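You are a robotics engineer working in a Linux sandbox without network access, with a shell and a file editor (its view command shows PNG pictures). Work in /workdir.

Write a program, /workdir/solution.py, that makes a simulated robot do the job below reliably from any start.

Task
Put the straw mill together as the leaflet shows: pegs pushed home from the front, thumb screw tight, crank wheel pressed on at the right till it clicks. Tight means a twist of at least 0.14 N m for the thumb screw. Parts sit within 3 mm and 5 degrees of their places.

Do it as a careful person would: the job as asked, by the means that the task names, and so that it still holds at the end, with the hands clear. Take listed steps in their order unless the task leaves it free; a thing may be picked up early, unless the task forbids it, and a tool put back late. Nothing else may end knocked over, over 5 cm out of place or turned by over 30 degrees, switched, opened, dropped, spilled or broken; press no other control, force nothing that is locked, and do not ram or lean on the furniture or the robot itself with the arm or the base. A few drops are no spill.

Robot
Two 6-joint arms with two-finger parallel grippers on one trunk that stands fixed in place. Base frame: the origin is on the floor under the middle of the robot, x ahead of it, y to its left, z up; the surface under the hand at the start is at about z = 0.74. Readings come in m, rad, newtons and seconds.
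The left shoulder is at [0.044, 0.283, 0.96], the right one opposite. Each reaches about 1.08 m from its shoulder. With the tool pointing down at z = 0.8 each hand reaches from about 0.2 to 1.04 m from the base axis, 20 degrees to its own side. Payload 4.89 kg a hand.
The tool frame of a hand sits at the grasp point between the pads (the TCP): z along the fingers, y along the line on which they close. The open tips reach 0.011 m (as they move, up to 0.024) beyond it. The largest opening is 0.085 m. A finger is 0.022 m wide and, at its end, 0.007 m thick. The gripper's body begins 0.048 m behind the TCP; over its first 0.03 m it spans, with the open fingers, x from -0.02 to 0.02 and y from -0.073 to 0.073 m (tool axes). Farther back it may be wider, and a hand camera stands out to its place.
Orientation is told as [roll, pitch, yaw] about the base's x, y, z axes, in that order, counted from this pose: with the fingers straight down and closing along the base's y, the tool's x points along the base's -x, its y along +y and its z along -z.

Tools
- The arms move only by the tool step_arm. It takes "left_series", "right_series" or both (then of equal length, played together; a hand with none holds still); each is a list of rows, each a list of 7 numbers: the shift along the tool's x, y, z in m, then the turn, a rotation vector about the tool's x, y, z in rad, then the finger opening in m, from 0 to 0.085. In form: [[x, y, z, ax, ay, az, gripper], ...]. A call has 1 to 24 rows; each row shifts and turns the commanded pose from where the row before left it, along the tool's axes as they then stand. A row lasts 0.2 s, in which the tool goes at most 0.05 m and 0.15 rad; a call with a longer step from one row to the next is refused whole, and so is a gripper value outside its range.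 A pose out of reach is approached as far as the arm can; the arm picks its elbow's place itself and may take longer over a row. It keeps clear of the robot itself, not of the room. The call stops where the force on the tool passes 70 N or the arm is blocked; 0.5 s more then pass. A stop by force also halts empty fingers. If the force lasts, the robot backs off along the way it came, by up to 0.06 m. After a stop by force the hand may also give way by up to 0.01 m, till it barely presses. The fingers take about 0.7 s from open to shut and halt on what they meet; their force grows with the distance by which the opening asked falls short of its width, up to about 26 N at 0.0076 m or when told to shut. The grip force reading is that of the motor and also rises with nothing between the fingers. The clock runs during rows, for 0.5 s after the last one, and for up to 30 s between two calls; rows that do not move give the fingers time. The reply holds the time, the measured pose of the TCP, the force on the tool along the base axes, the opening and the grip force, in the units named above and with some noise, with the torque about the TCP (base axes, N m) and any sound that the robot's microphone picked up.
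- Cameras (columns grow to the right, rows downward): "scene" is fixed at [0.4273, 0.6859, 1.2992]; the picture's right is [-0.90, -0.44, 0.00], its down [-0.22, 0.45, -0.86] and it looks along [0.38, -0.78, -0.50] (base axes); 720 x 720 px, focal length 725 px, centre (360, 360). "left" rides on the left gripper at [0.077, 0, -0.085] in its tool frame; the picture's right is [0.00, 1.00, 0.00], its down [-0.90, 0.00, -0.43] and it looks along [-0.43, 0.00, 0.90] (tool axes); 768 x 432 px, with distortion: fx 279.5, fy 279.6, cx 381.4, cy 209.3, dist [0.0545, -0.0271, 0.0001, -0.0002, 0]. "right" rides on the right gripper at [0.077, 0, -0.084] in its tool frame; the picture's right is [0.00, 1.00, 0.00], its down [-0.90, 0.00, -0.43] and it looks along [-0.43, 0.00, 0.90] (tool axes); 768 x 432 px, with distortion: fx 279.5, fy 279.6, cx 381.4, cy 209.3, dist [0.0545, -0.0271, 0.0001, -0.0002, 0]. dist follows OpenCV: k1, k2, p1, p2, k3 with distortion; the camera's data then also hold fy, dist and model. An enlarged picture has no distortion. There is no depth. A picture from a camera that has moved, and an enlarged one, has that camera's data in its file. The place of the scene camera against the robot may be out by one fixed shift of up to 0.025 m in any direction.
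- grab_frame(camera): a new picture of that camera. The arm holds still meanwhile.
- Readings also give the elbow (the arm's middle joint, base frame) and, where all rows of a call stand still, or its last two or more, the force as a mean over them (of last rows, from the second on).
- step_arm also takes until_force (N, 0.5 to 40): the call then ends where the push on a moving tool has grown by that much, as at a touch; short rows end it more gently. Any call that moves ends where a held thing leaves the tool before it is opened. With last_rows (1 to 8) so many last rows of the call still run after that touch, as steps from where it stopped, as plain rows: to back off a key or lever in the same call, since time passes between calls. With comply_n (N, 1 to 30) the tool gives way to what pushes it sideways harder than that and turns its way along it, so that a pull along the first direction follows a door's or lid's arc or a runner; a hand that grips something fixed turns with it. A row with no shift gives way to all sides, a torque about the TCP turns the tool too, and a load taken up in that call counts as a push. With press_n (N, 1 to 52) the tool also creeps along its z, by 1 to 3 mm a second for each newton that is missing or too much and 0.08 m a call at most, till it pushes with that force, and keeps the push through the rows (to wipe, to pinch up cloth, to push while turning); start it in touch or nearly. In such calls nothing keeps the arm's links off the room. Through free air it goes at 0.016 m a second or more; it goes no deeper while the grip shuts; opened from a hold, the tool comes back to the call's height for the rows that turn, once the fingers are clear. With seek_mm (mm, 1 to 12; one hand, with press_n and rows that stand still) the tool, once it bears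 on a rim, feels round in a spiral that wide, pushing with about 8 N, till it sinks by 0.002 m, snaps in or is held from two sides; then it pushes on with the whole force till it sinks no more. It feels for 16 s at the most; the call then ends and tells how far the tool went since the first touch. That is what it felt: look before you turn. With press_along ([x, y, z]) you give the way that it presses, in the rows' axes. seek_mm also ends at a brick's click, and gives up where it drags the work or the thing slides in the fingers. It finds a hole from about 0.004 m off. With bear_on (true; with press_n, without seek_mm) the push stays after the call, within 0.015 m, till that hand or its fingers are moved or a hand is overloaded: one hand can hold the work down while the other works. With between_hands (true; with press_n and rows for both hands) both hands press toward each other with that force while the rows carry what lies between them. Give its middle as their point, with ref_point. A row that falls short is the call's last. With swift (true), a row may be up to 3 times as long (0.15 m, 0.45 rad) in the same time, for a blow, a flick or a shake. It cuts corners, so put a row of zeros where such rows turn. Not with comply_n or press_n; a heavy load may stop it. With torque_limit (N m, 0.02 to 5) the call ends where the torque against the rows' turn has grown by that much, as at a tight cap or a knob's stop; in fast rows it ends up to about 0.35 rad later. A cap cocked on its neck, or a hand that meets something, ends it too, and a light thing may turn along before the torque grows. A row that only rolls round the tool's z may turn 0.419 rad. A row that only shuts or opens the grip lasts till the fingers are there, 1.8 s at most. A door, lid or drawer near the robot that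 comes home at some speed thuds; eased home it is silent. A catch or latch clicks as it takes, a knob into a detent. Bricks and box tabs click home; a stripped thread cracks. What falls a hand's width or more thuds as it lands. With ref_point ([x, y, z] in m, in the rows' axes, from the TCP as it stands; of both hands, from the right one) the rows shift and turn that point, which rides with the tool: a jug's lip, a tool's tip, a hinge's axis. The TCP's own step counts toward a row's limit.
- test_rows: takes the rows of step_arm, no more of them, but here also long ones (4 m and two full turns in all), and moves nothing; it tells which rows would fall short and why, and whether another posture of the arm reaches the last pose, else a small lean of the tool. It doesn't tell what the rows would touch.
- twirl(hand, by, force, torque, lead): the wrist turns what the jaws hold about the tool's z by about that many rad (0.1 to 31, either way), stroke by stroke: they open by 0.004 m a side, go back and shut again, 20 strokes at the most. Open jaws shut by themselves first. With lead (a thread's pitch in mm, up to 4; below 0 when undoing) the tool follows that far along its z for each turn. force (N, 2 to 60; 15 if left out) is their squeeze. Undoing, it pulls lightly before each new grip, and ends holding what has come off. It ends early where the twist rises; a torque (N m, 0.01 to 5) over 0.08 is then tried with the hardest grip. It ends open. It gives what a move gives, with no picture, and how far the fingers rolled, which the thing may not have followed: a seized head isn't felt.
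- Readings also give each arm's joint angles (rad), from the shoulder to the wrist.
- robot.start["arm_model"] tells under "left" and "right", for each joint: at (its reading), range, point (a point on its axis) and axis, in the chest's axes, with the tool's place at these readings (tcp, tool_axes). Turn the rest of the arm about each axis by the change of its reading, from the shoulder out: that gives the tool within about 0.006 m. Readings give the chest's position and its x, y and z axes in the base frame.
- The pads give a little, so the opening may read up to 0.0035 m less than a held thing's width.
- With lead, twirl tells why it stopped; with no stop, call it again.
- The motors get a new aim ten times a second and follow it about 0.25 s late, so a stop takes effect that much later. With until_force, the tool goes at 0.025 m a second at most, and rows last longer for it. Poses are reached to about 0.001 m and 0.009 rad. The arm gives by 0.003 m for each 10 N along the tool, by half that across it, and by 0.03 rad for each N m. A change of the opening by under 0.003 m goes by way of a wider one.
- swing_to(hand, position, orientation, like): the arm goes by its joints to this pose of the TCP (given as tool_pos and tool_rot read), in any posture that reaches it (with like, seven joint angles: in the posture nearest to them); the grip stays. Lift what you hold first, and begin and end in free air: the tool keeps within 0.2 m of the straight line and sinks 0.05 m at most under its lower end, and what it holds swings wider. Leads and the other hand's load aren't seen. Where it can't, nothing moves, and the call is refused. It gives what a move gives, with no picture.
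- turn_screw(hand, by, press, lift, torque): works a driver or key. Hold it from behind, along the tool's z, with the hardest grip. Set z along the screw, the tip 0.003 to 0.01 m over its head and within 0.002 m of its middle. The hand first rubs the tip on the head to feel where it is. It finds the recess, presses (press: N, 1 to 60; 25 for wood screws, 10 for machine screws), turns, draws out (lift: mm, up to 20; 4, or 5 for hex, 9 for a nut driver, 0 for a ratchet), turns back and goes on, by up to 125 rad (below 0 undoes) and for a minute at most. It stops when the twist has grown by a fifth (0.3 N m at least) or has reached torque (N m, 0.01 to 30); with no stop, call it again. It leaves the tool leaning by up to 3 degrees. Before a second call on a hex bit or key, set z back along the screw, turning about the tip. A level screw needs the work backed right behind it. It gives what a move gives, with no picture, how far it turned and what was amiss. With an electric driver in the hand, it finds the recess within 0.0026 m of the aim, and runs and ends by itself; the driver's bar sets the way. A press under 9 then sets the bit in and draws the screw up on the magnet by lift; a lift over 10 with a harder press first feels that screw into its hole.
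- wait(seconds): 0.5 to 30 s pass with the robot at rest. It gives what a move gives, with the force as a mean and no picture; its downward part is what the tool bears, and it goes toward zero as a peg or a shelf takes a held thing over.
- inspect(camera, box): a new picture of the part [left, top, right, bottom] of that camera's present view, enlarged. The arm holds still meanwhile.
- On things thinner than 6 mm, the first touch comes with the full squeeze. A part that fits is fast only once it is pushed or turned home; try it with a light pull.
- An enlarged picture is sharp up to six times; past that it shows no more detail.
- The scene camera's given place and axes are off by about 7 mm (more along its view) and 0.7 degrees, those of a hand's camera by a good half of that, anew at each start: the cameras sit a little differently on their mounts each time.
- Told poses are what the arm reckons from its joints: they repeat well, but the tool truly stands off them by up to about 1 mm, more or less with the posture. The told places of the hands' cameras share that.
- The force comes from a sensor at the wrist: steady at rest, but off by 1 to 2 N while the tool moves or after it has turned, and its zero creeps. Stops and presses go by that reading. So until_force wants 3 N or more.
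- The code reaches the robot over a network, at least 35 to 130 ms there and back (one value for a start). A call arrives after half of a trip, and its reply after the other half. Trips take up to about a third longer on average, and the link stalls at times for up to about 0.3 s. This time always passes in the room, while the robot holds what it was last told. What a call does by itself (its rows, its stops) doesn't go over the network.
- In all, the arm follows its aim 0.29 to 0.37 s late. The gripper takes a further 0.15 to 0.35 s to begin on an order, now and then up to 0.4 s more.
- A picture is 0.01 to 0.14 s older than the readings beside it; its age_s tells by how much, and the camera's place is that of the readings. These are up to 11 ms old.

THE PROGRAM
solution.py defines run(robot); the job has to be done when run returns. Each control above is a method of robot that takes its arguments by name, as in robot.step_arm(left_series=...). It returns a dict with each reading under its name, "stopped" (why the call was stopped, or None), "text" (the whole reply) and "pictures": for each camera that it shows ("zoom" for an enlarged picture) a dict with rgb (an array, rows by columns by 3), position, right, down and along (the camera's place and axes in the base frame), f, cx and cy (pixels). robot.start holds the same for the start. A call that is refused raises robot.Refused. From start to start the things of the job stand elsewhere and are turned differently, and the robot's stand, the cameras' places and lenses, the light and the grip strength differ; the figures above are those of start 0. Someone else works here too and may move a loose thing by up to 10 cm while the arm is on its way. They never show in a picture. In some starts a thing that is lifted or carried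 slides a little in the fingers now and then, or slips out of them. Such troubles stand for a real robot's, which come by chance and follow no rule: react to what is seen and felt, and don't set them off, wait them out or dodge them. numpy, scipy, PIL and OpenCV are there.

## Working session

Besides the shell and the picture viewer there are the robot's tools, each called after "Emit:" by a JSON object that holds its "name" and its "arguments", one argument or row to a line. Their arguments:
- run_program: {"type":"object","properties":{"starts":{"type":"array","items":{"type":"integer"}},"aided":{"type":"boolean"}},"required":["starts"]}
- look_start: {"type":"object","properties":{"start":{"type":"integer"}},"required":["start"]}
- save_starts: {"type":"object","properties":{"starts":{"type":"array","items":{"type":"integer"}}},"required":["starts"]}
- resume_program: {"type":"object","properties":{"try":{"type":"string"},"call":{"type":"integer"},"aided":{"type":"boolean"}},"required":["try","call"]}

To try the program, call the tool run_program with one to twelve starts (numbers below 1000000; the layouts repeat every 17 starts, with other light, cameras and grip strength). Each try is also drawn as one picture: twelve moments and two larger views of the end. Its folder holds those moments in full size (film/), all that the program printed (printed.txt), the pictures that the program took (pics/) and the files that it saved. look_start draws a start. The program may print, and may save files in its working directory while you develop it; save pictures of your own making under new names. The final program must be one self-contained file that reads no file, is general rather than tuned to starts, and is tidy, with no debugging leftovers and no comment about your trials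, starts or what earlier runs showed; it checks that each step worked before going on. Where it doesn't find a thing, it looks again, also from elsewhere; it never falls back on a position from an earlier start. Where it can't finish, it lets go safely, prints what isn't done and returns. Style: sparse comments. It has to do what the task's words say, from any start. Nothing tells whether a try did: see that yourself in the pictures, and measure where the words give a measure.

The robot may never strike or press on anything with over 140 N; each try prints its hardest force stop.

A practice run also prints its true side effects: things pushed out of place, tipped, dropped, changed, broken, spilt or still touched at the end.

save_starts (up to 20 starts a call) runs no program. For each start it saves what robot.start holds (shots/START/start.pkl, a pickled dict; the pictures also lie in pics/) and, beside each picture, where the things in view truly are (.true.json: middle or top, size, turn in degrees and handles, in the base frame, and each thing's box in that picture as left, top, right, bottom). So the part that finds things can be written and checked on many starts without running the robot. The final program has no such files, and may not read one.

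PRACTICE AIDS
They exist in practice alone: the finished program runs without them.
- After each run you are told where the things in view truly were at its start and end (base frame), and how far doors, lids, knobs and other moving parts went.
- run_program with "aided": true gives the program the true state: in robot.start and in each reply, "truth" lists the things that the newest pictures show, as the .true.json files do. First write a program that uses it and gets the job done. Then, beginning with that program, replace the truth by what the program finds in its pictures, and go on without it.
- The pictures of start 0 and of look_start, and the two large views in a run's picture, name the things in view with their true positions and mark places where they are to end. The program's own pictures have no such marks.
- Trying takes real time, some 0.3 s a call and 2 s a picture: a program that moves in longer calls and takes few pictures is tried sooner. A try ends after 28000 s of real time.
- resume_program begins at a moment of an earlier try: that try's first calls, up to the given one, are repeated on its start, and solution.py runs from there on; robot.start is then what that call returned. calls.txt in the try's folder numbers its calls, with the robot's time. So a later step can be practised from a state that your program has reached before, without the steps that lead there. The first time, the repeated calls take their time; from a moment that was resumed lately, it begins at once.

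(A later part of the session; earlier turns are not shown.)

View /workdir/views/a.png

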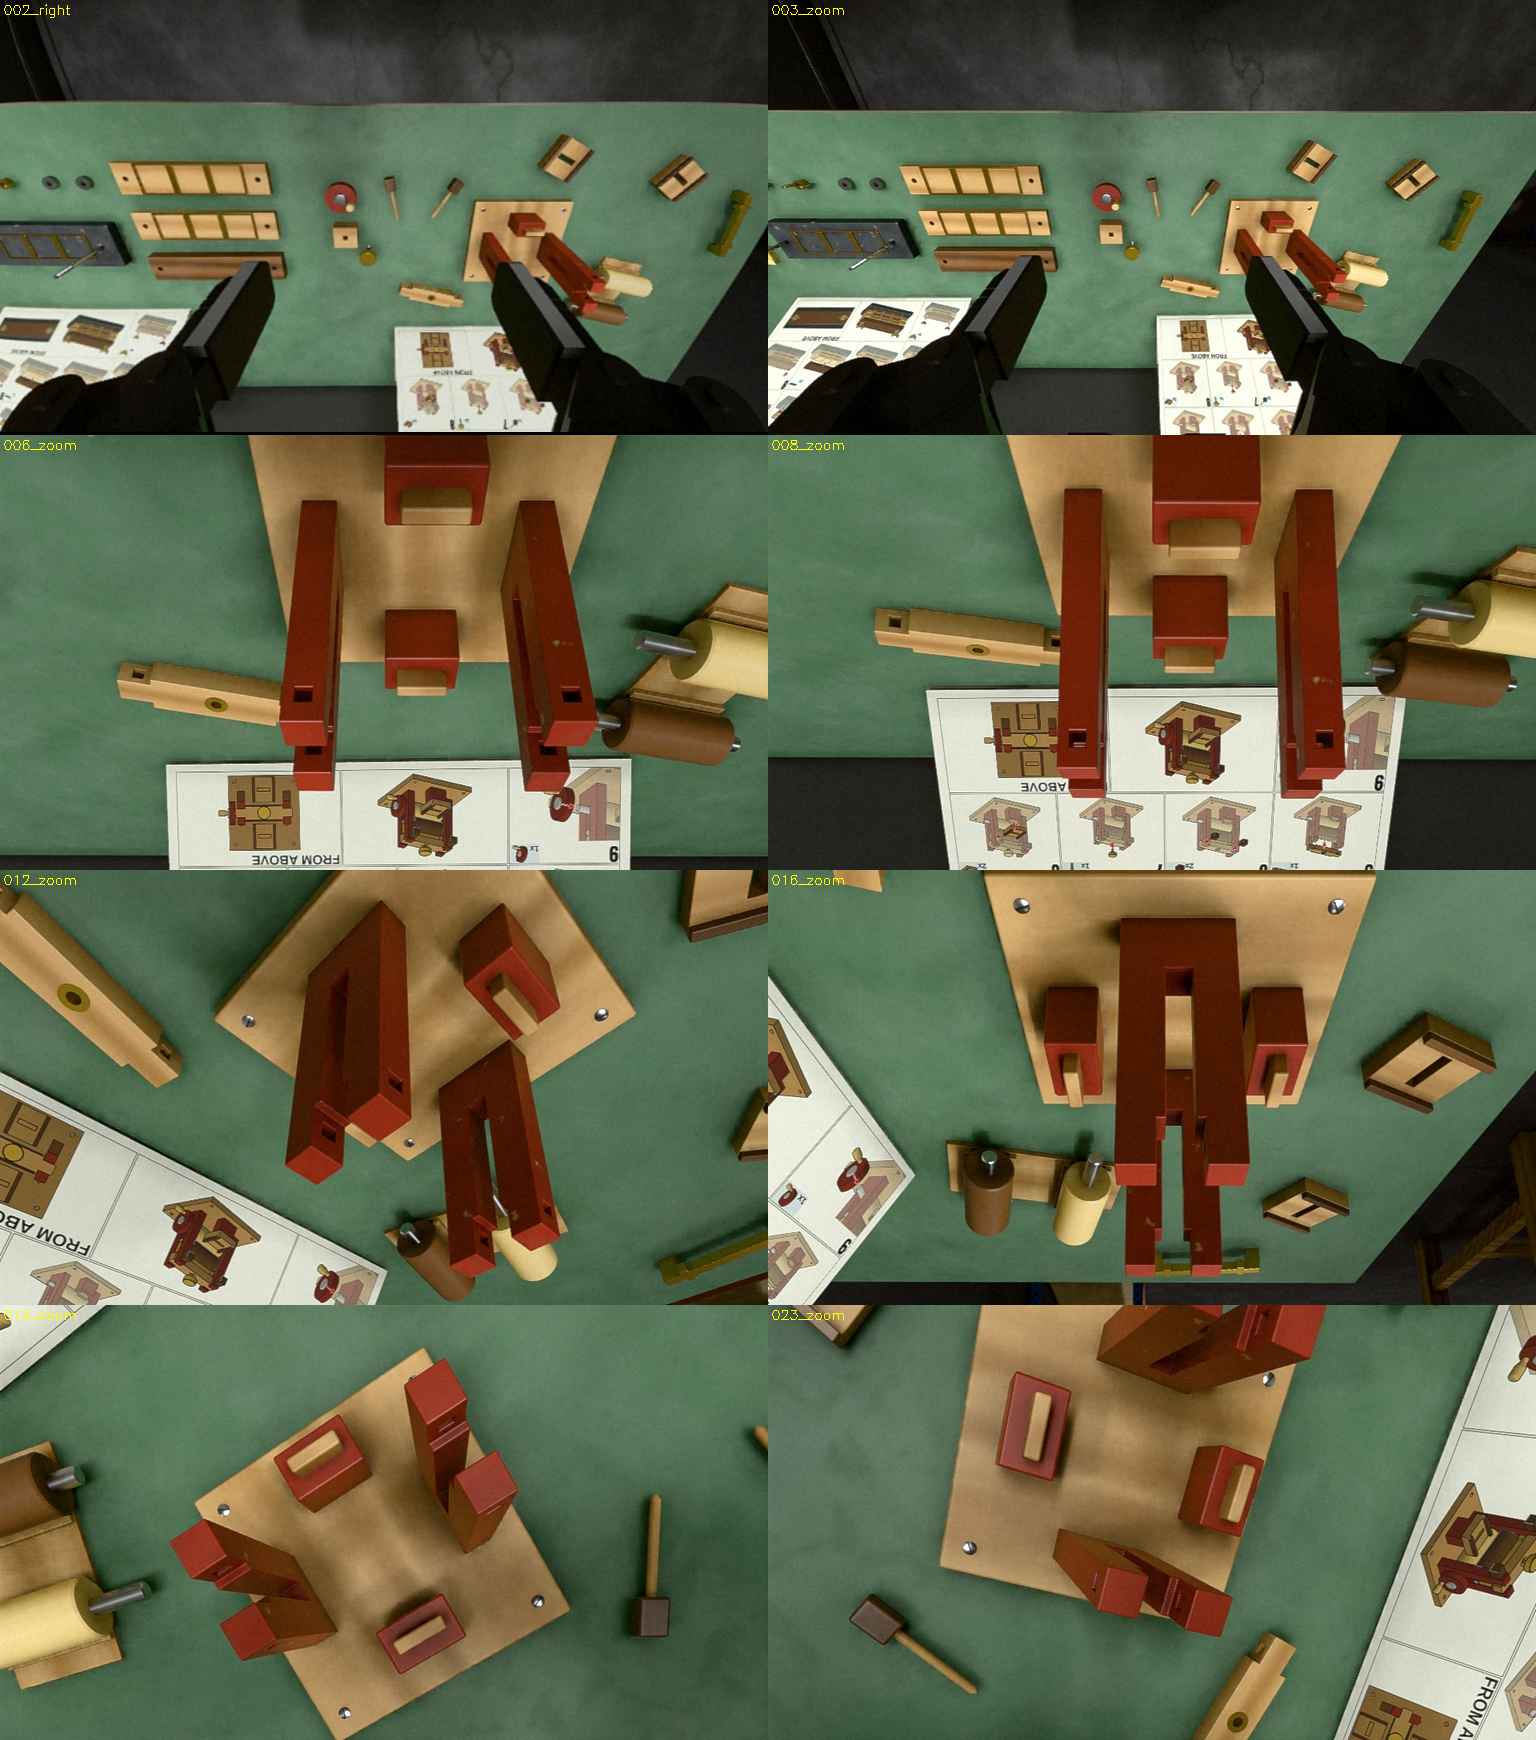

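View /workdir/views/b.png

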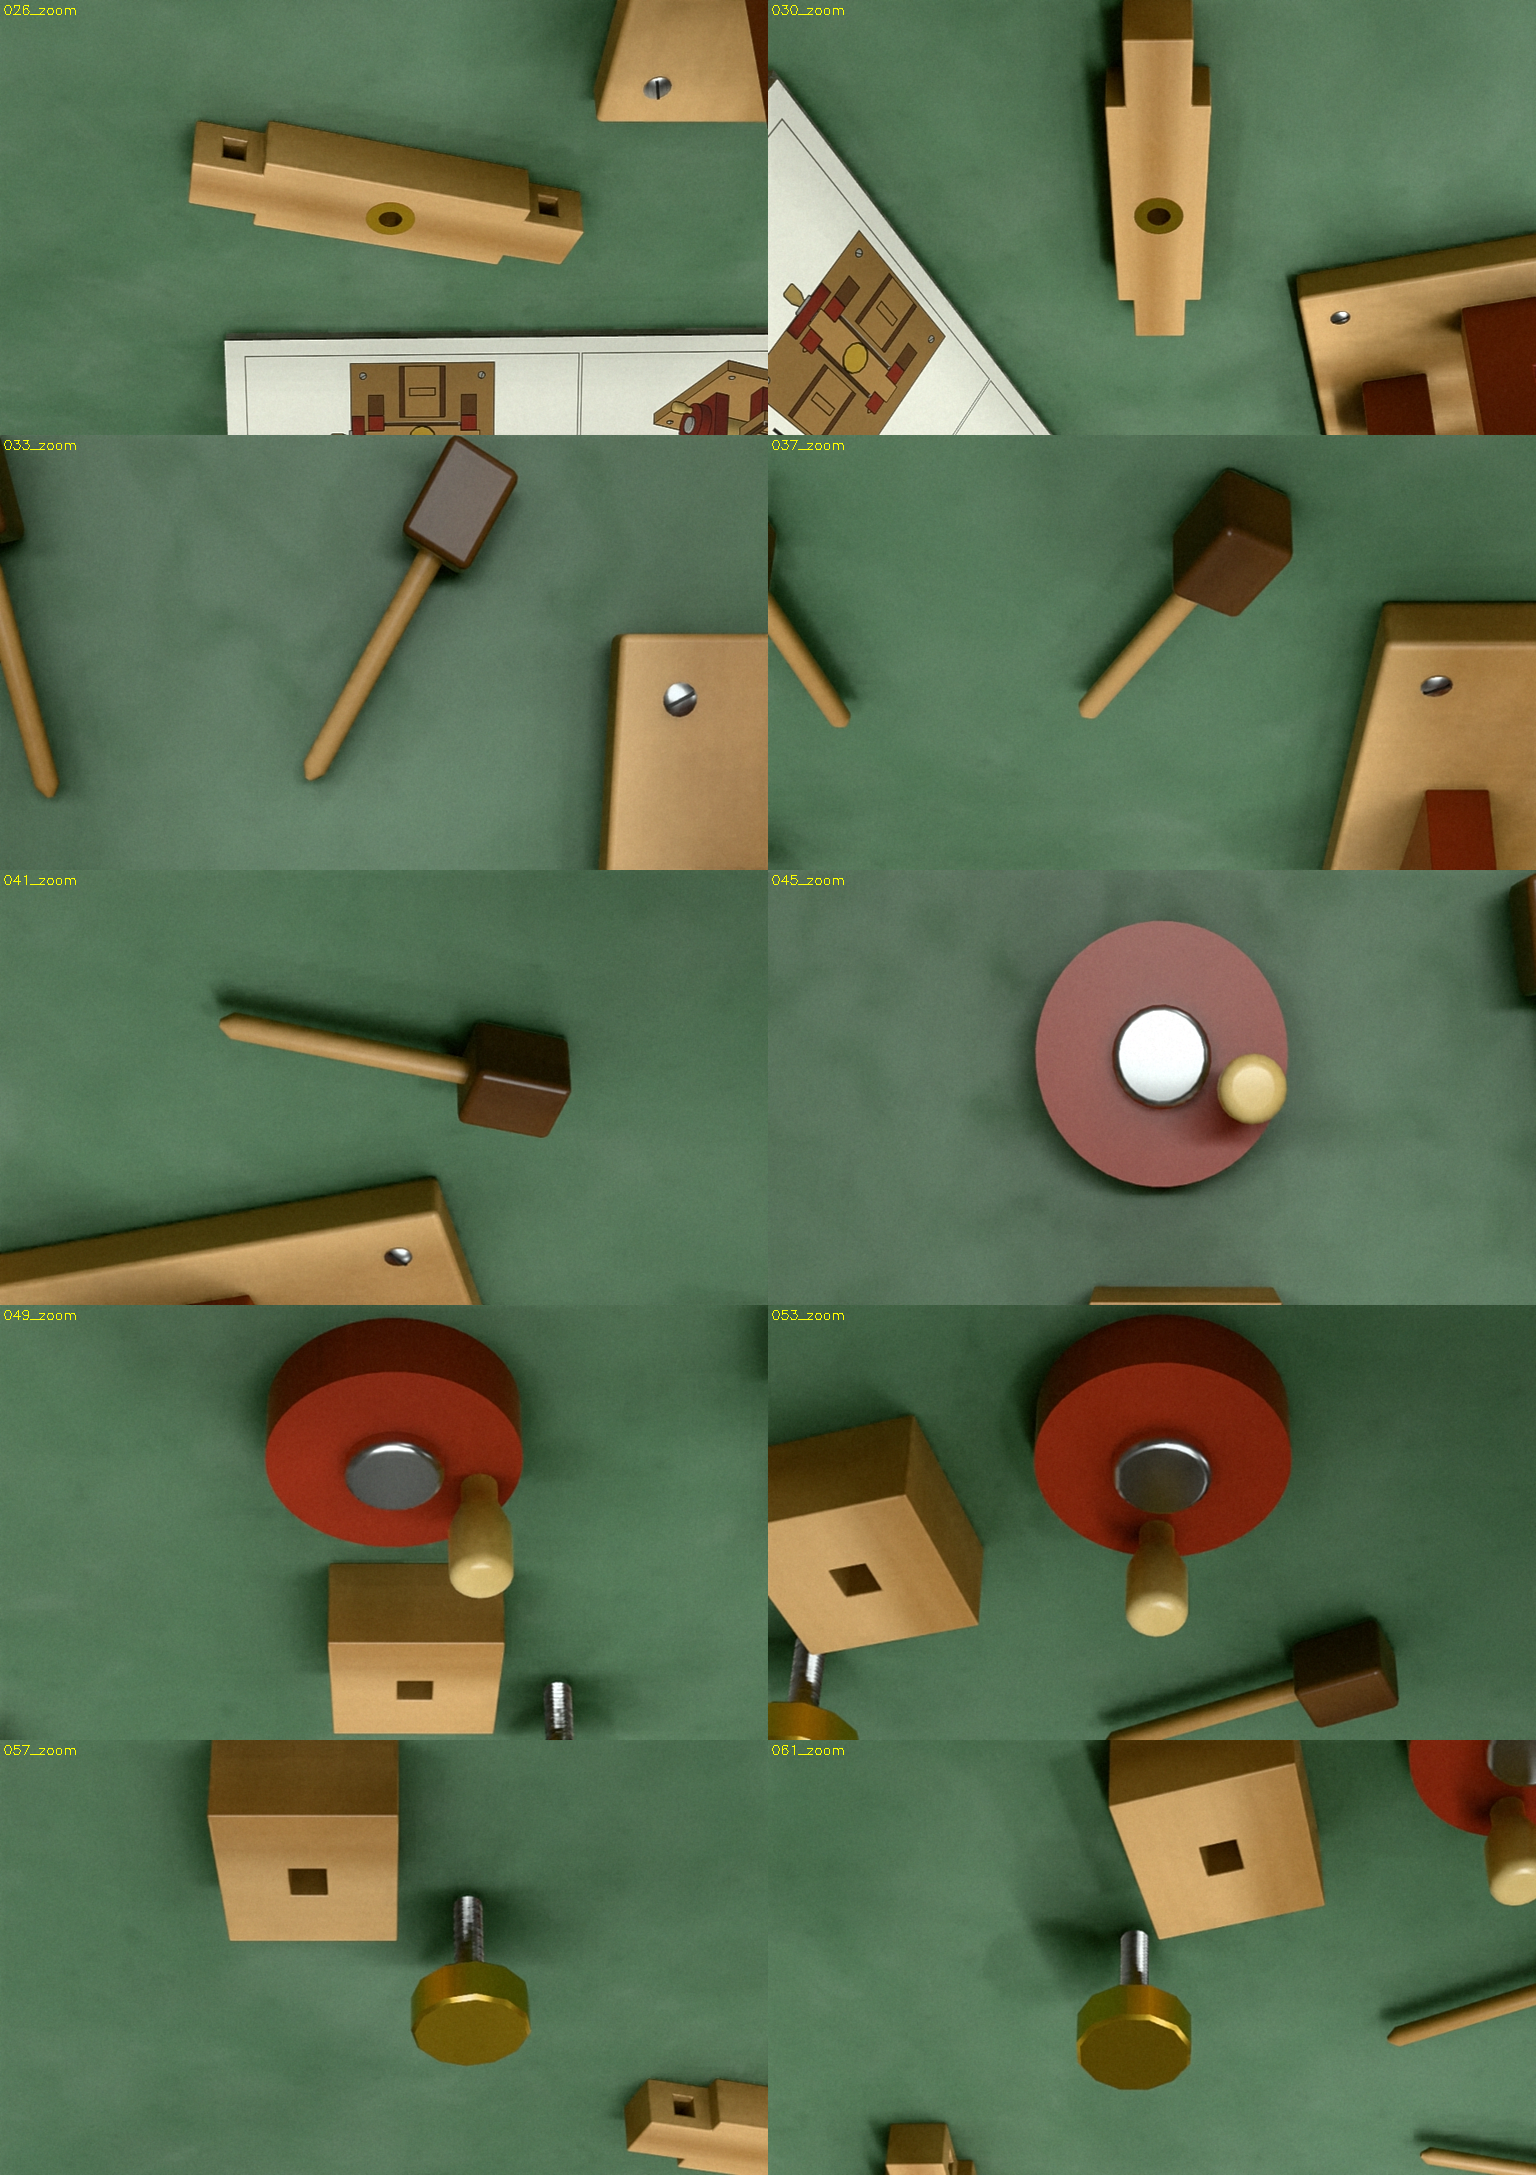

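View /workdir/views/c.png

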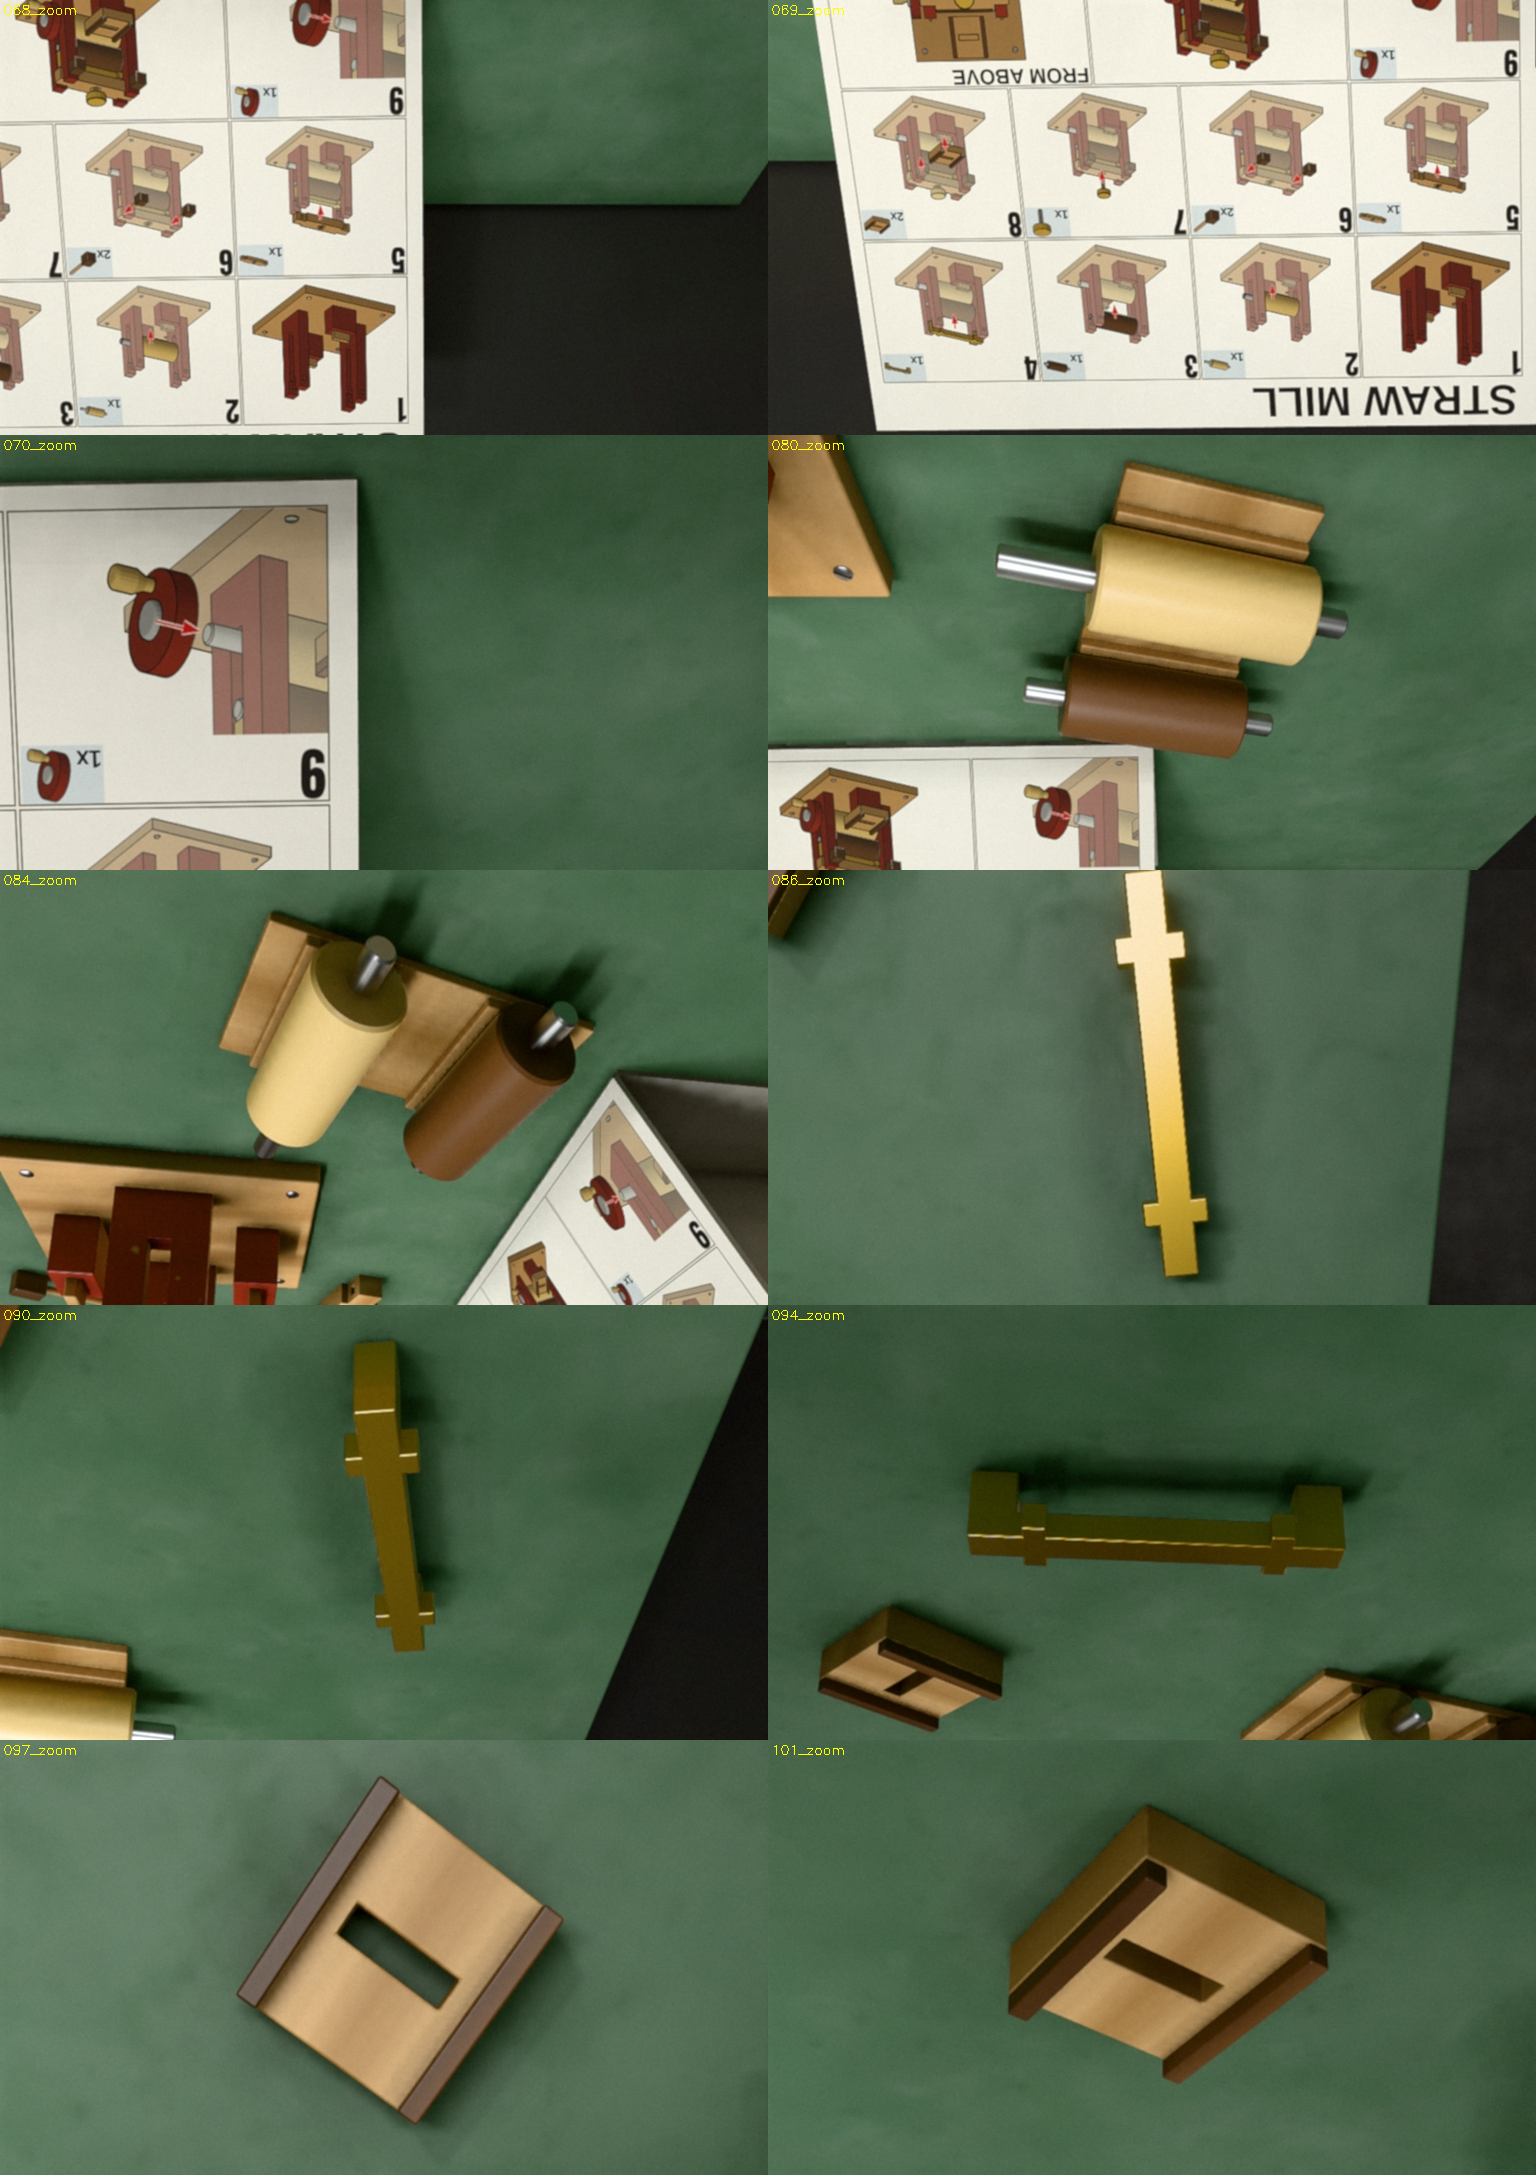

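```bash
cd /workdir; cat > dev/rough.py <<'E'
import json,numpy as np
np.set_printoptions(precision=1,suppress=True)
def ray(n,u,v):
    c=json.load(open(f'runs/005_start0/pics/{n:03d}_zoom.json')); u%=768; v%=435
    return np.array(c['position']), np.array(c['along'])+np.array(c['right'])*(u-c['cx'])/c['f']+np.array(c['down'])*(v-c['cy'])/c['f']
def on(n,u,v,ax,val):
    o,d=ray(n,u,v); return (o+d*(val-o[ax])/d[ax]-[0,0,.74])*1000
def show(t,n,pts,ax,val): print(t,*[on(n,*p,ax,val) for p in pts])
show('plate',19,[(195,1503),(424,1348),(570,1610)],2,.752)
show('cheek base',6,[(302,501),(337,501),(520,501),(554,501)],2,.752)
show('cheek base side',16,[(1121,918),(1235,918)],2,.752)
x=on(6,302,501,2,.752)[0]/1000
show('front',6,[(281,720),(323,720),(553,720),(597,720),(293,686),(314,702)],0,x)
y=on(16,1121,918,2,.752)[1]/1000
show('side',16,[(1116,1164),(1156,1164),(1209,1164),(1249,1164),(1165,967),(1192,967),(1157,1117),(1166,1117)],1,y)
show('stub base',6,[(386,610),(456,610)],2,.752); x=on(6,386,610,2,.752)[0]/1000
show('stub',6,[(385,657),(459,657)],0,x)
show('stub base side',16,[(1048,987),(1098,987),(1254,987),(1304,987)],2,.752)
show('tenon',6,[(397,687),(446,687)],0,x+.008)
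show('bridge',30,[(1123,40),(1192,40),(1106,106),(1211,106),(1119,299),(1201,299),(1135,335),(1183,335),(1134,216),(1183,216),(1147,216),(1170,216)],2,.758)
show('peg head',33,[(455,436),(519,474),(465,572),(402,533)],2,.757)
show('peg',33,[(423,552),(440,562),(306,763),(325,773),(310,779)],2,.749)
show('wheel',45,[(1036,1054),(1287,1054),(1113,1056),(1210,1056)],2,.754)
show('knob',45,[(1220,1088),(1287,1088)],2,.776)
show('saddle',86,[(1125,874),(1163,871),(1115,940),(1183,932),(1118,965),(1134,963),(1168,960),(1160,1202),(1191,1199),(1144,1204),(1146,1226),(1166,1275),(1198,1273)],2,.7655)
show('guide',97,[(381,1777),(399,1791),(563,1919),(415,2123),(237,1994)],2,.761)
show('slot',97,[(358,1904),(460,1979),(439,2008),(336,1932)],2,.755)
show('roller',80,[(997,560),(1096,578),(1316,620),(1347,625),(1050,553),(1046,585),(1025,688),(1063,693),(1245,722),(1272,726)],2,.765)
show('rest',84,[(270,918),(219,1046),(594,1028)],2,.745)
E
python3 dev/rough.py
```

```text
plate [938.   51.7  12. ] [ 937.8 -123.1   12. ] [ 752.5 -121.7   12. ]
cheek base [804.  -93.4  12. ] [804.  -75.3  12. ] [804.   19.2  12. ] [804.   36.8  12. ]
cheek base side [ 866.6 -104.1   12. ] [ 810.3 -104.1   12. ]
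front [804.  -92.8 152.5] [804.  -75.7 152.5] [804.   17.9 152.5] [804.   35.8 152.5] [804.  -89.2 134.7] [804.  -79.9 143.2]
side [ 866.2 -104.1  152.4] [ 849.6 -104.1  152.4] [ 827.7 -104.1  152.4] [ 811.2 -104.1  152.4] [ 845.1 -104.1   44.1] [ 832.3 -104.1   44.1] [ 849.2 -104.1  129.2] [ 845.3 -104.1  129.2]
stub base [875.2 -49.9  12. ] [875.2  -6.1  12. ]
stub [875.2 -50.6  50.9] [875.2  -6.5  50.9]
stub base side [909.1 -61.4  12. ] [881.3 -61.4  12. ] [794.6 -61.4  12. ] [766.8 -61.4  12. ]
tenon [883.2 -43.4  66.9] [883.2 -14.3  66.9]
bridge [ 958.3 -255.5   18. ] [ 939.4 -250.3   18. ] [ 969.8 -235.3   18. ] [ 938.9 -226.9   18. ] [ 992.3 -148.1   18. ] [ 961.5 -139.7   18. ] [ 992.5 -124.7   18. ] [ 973.5 -119.6   18. ] [ 974.3 -189.    18. ] [ 957.9 -184.5   18. ] [ 970.  -187.8   18. ] [ 962.2 -185.7   18. ]
peg head [ 699.8 -153.2   17. ] [ 707.9 -138.1   17. ] [ 729.3 -150.3   17. ] [ 720.7 -165.4   17. ]
peg [ 724.3 -160.1    9. ] [ 726.6 -156.     9. ] [ 774.6 -189.7    9. ] [ 777.2 -184.8    9. ] [ 778.7 -188.7    9. ]
wheel [ 737.9 -383.6   14. ] [ 737.8 -325.8   14. ] [ 738.3 -365.9   14. ] [ 738.2 -343.6   14. ]
knob [ 745.3 -342.2   36. ] [ 745.3 -327.7   36. ]
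saddle [733.  338.6  25.5] [732.1 350.2  25.5] [751.4 335.4  25.5] [749.1 356.5  25.5] [758.5 336.2  25.5] [757.9 341.2  25.5] [757.1 351.9  25.5] [832.2 349.6  25.5] [831.2 360.1  25.5] [832.9 344.2  25.5] [840.3 344.9  25.5] [857.2 351.8  25.5] [856.5 362.9  25.5]
guide [668.6 214.6  21. ] [671.6 218.8  21. ] [699.6 257.7  21. ] [747.6 222.9  21. ] [716.6 179.7  21. ]
slot [695.9 209.   15. ] [713.3 233.8  15. ] [720.2 228.8  15. ] [702.3 203.6  15. ]
roller [897.1 108.8  25. ] [906.3 146.5  25. ] [930.3 239.   25. ] [933.4 253.1  25. ] [893.5 129.8  25. ] [910.2 126.   25. ] [978.7 106.7  25. ] [982.7 124.8  25. ] [1007.7  217.3   25. ] [1011.4  231.9   25. ]
rest [893.8 235.    5. ] [873.3 157.3   5. ] [1038.3  198.     5. ]
```

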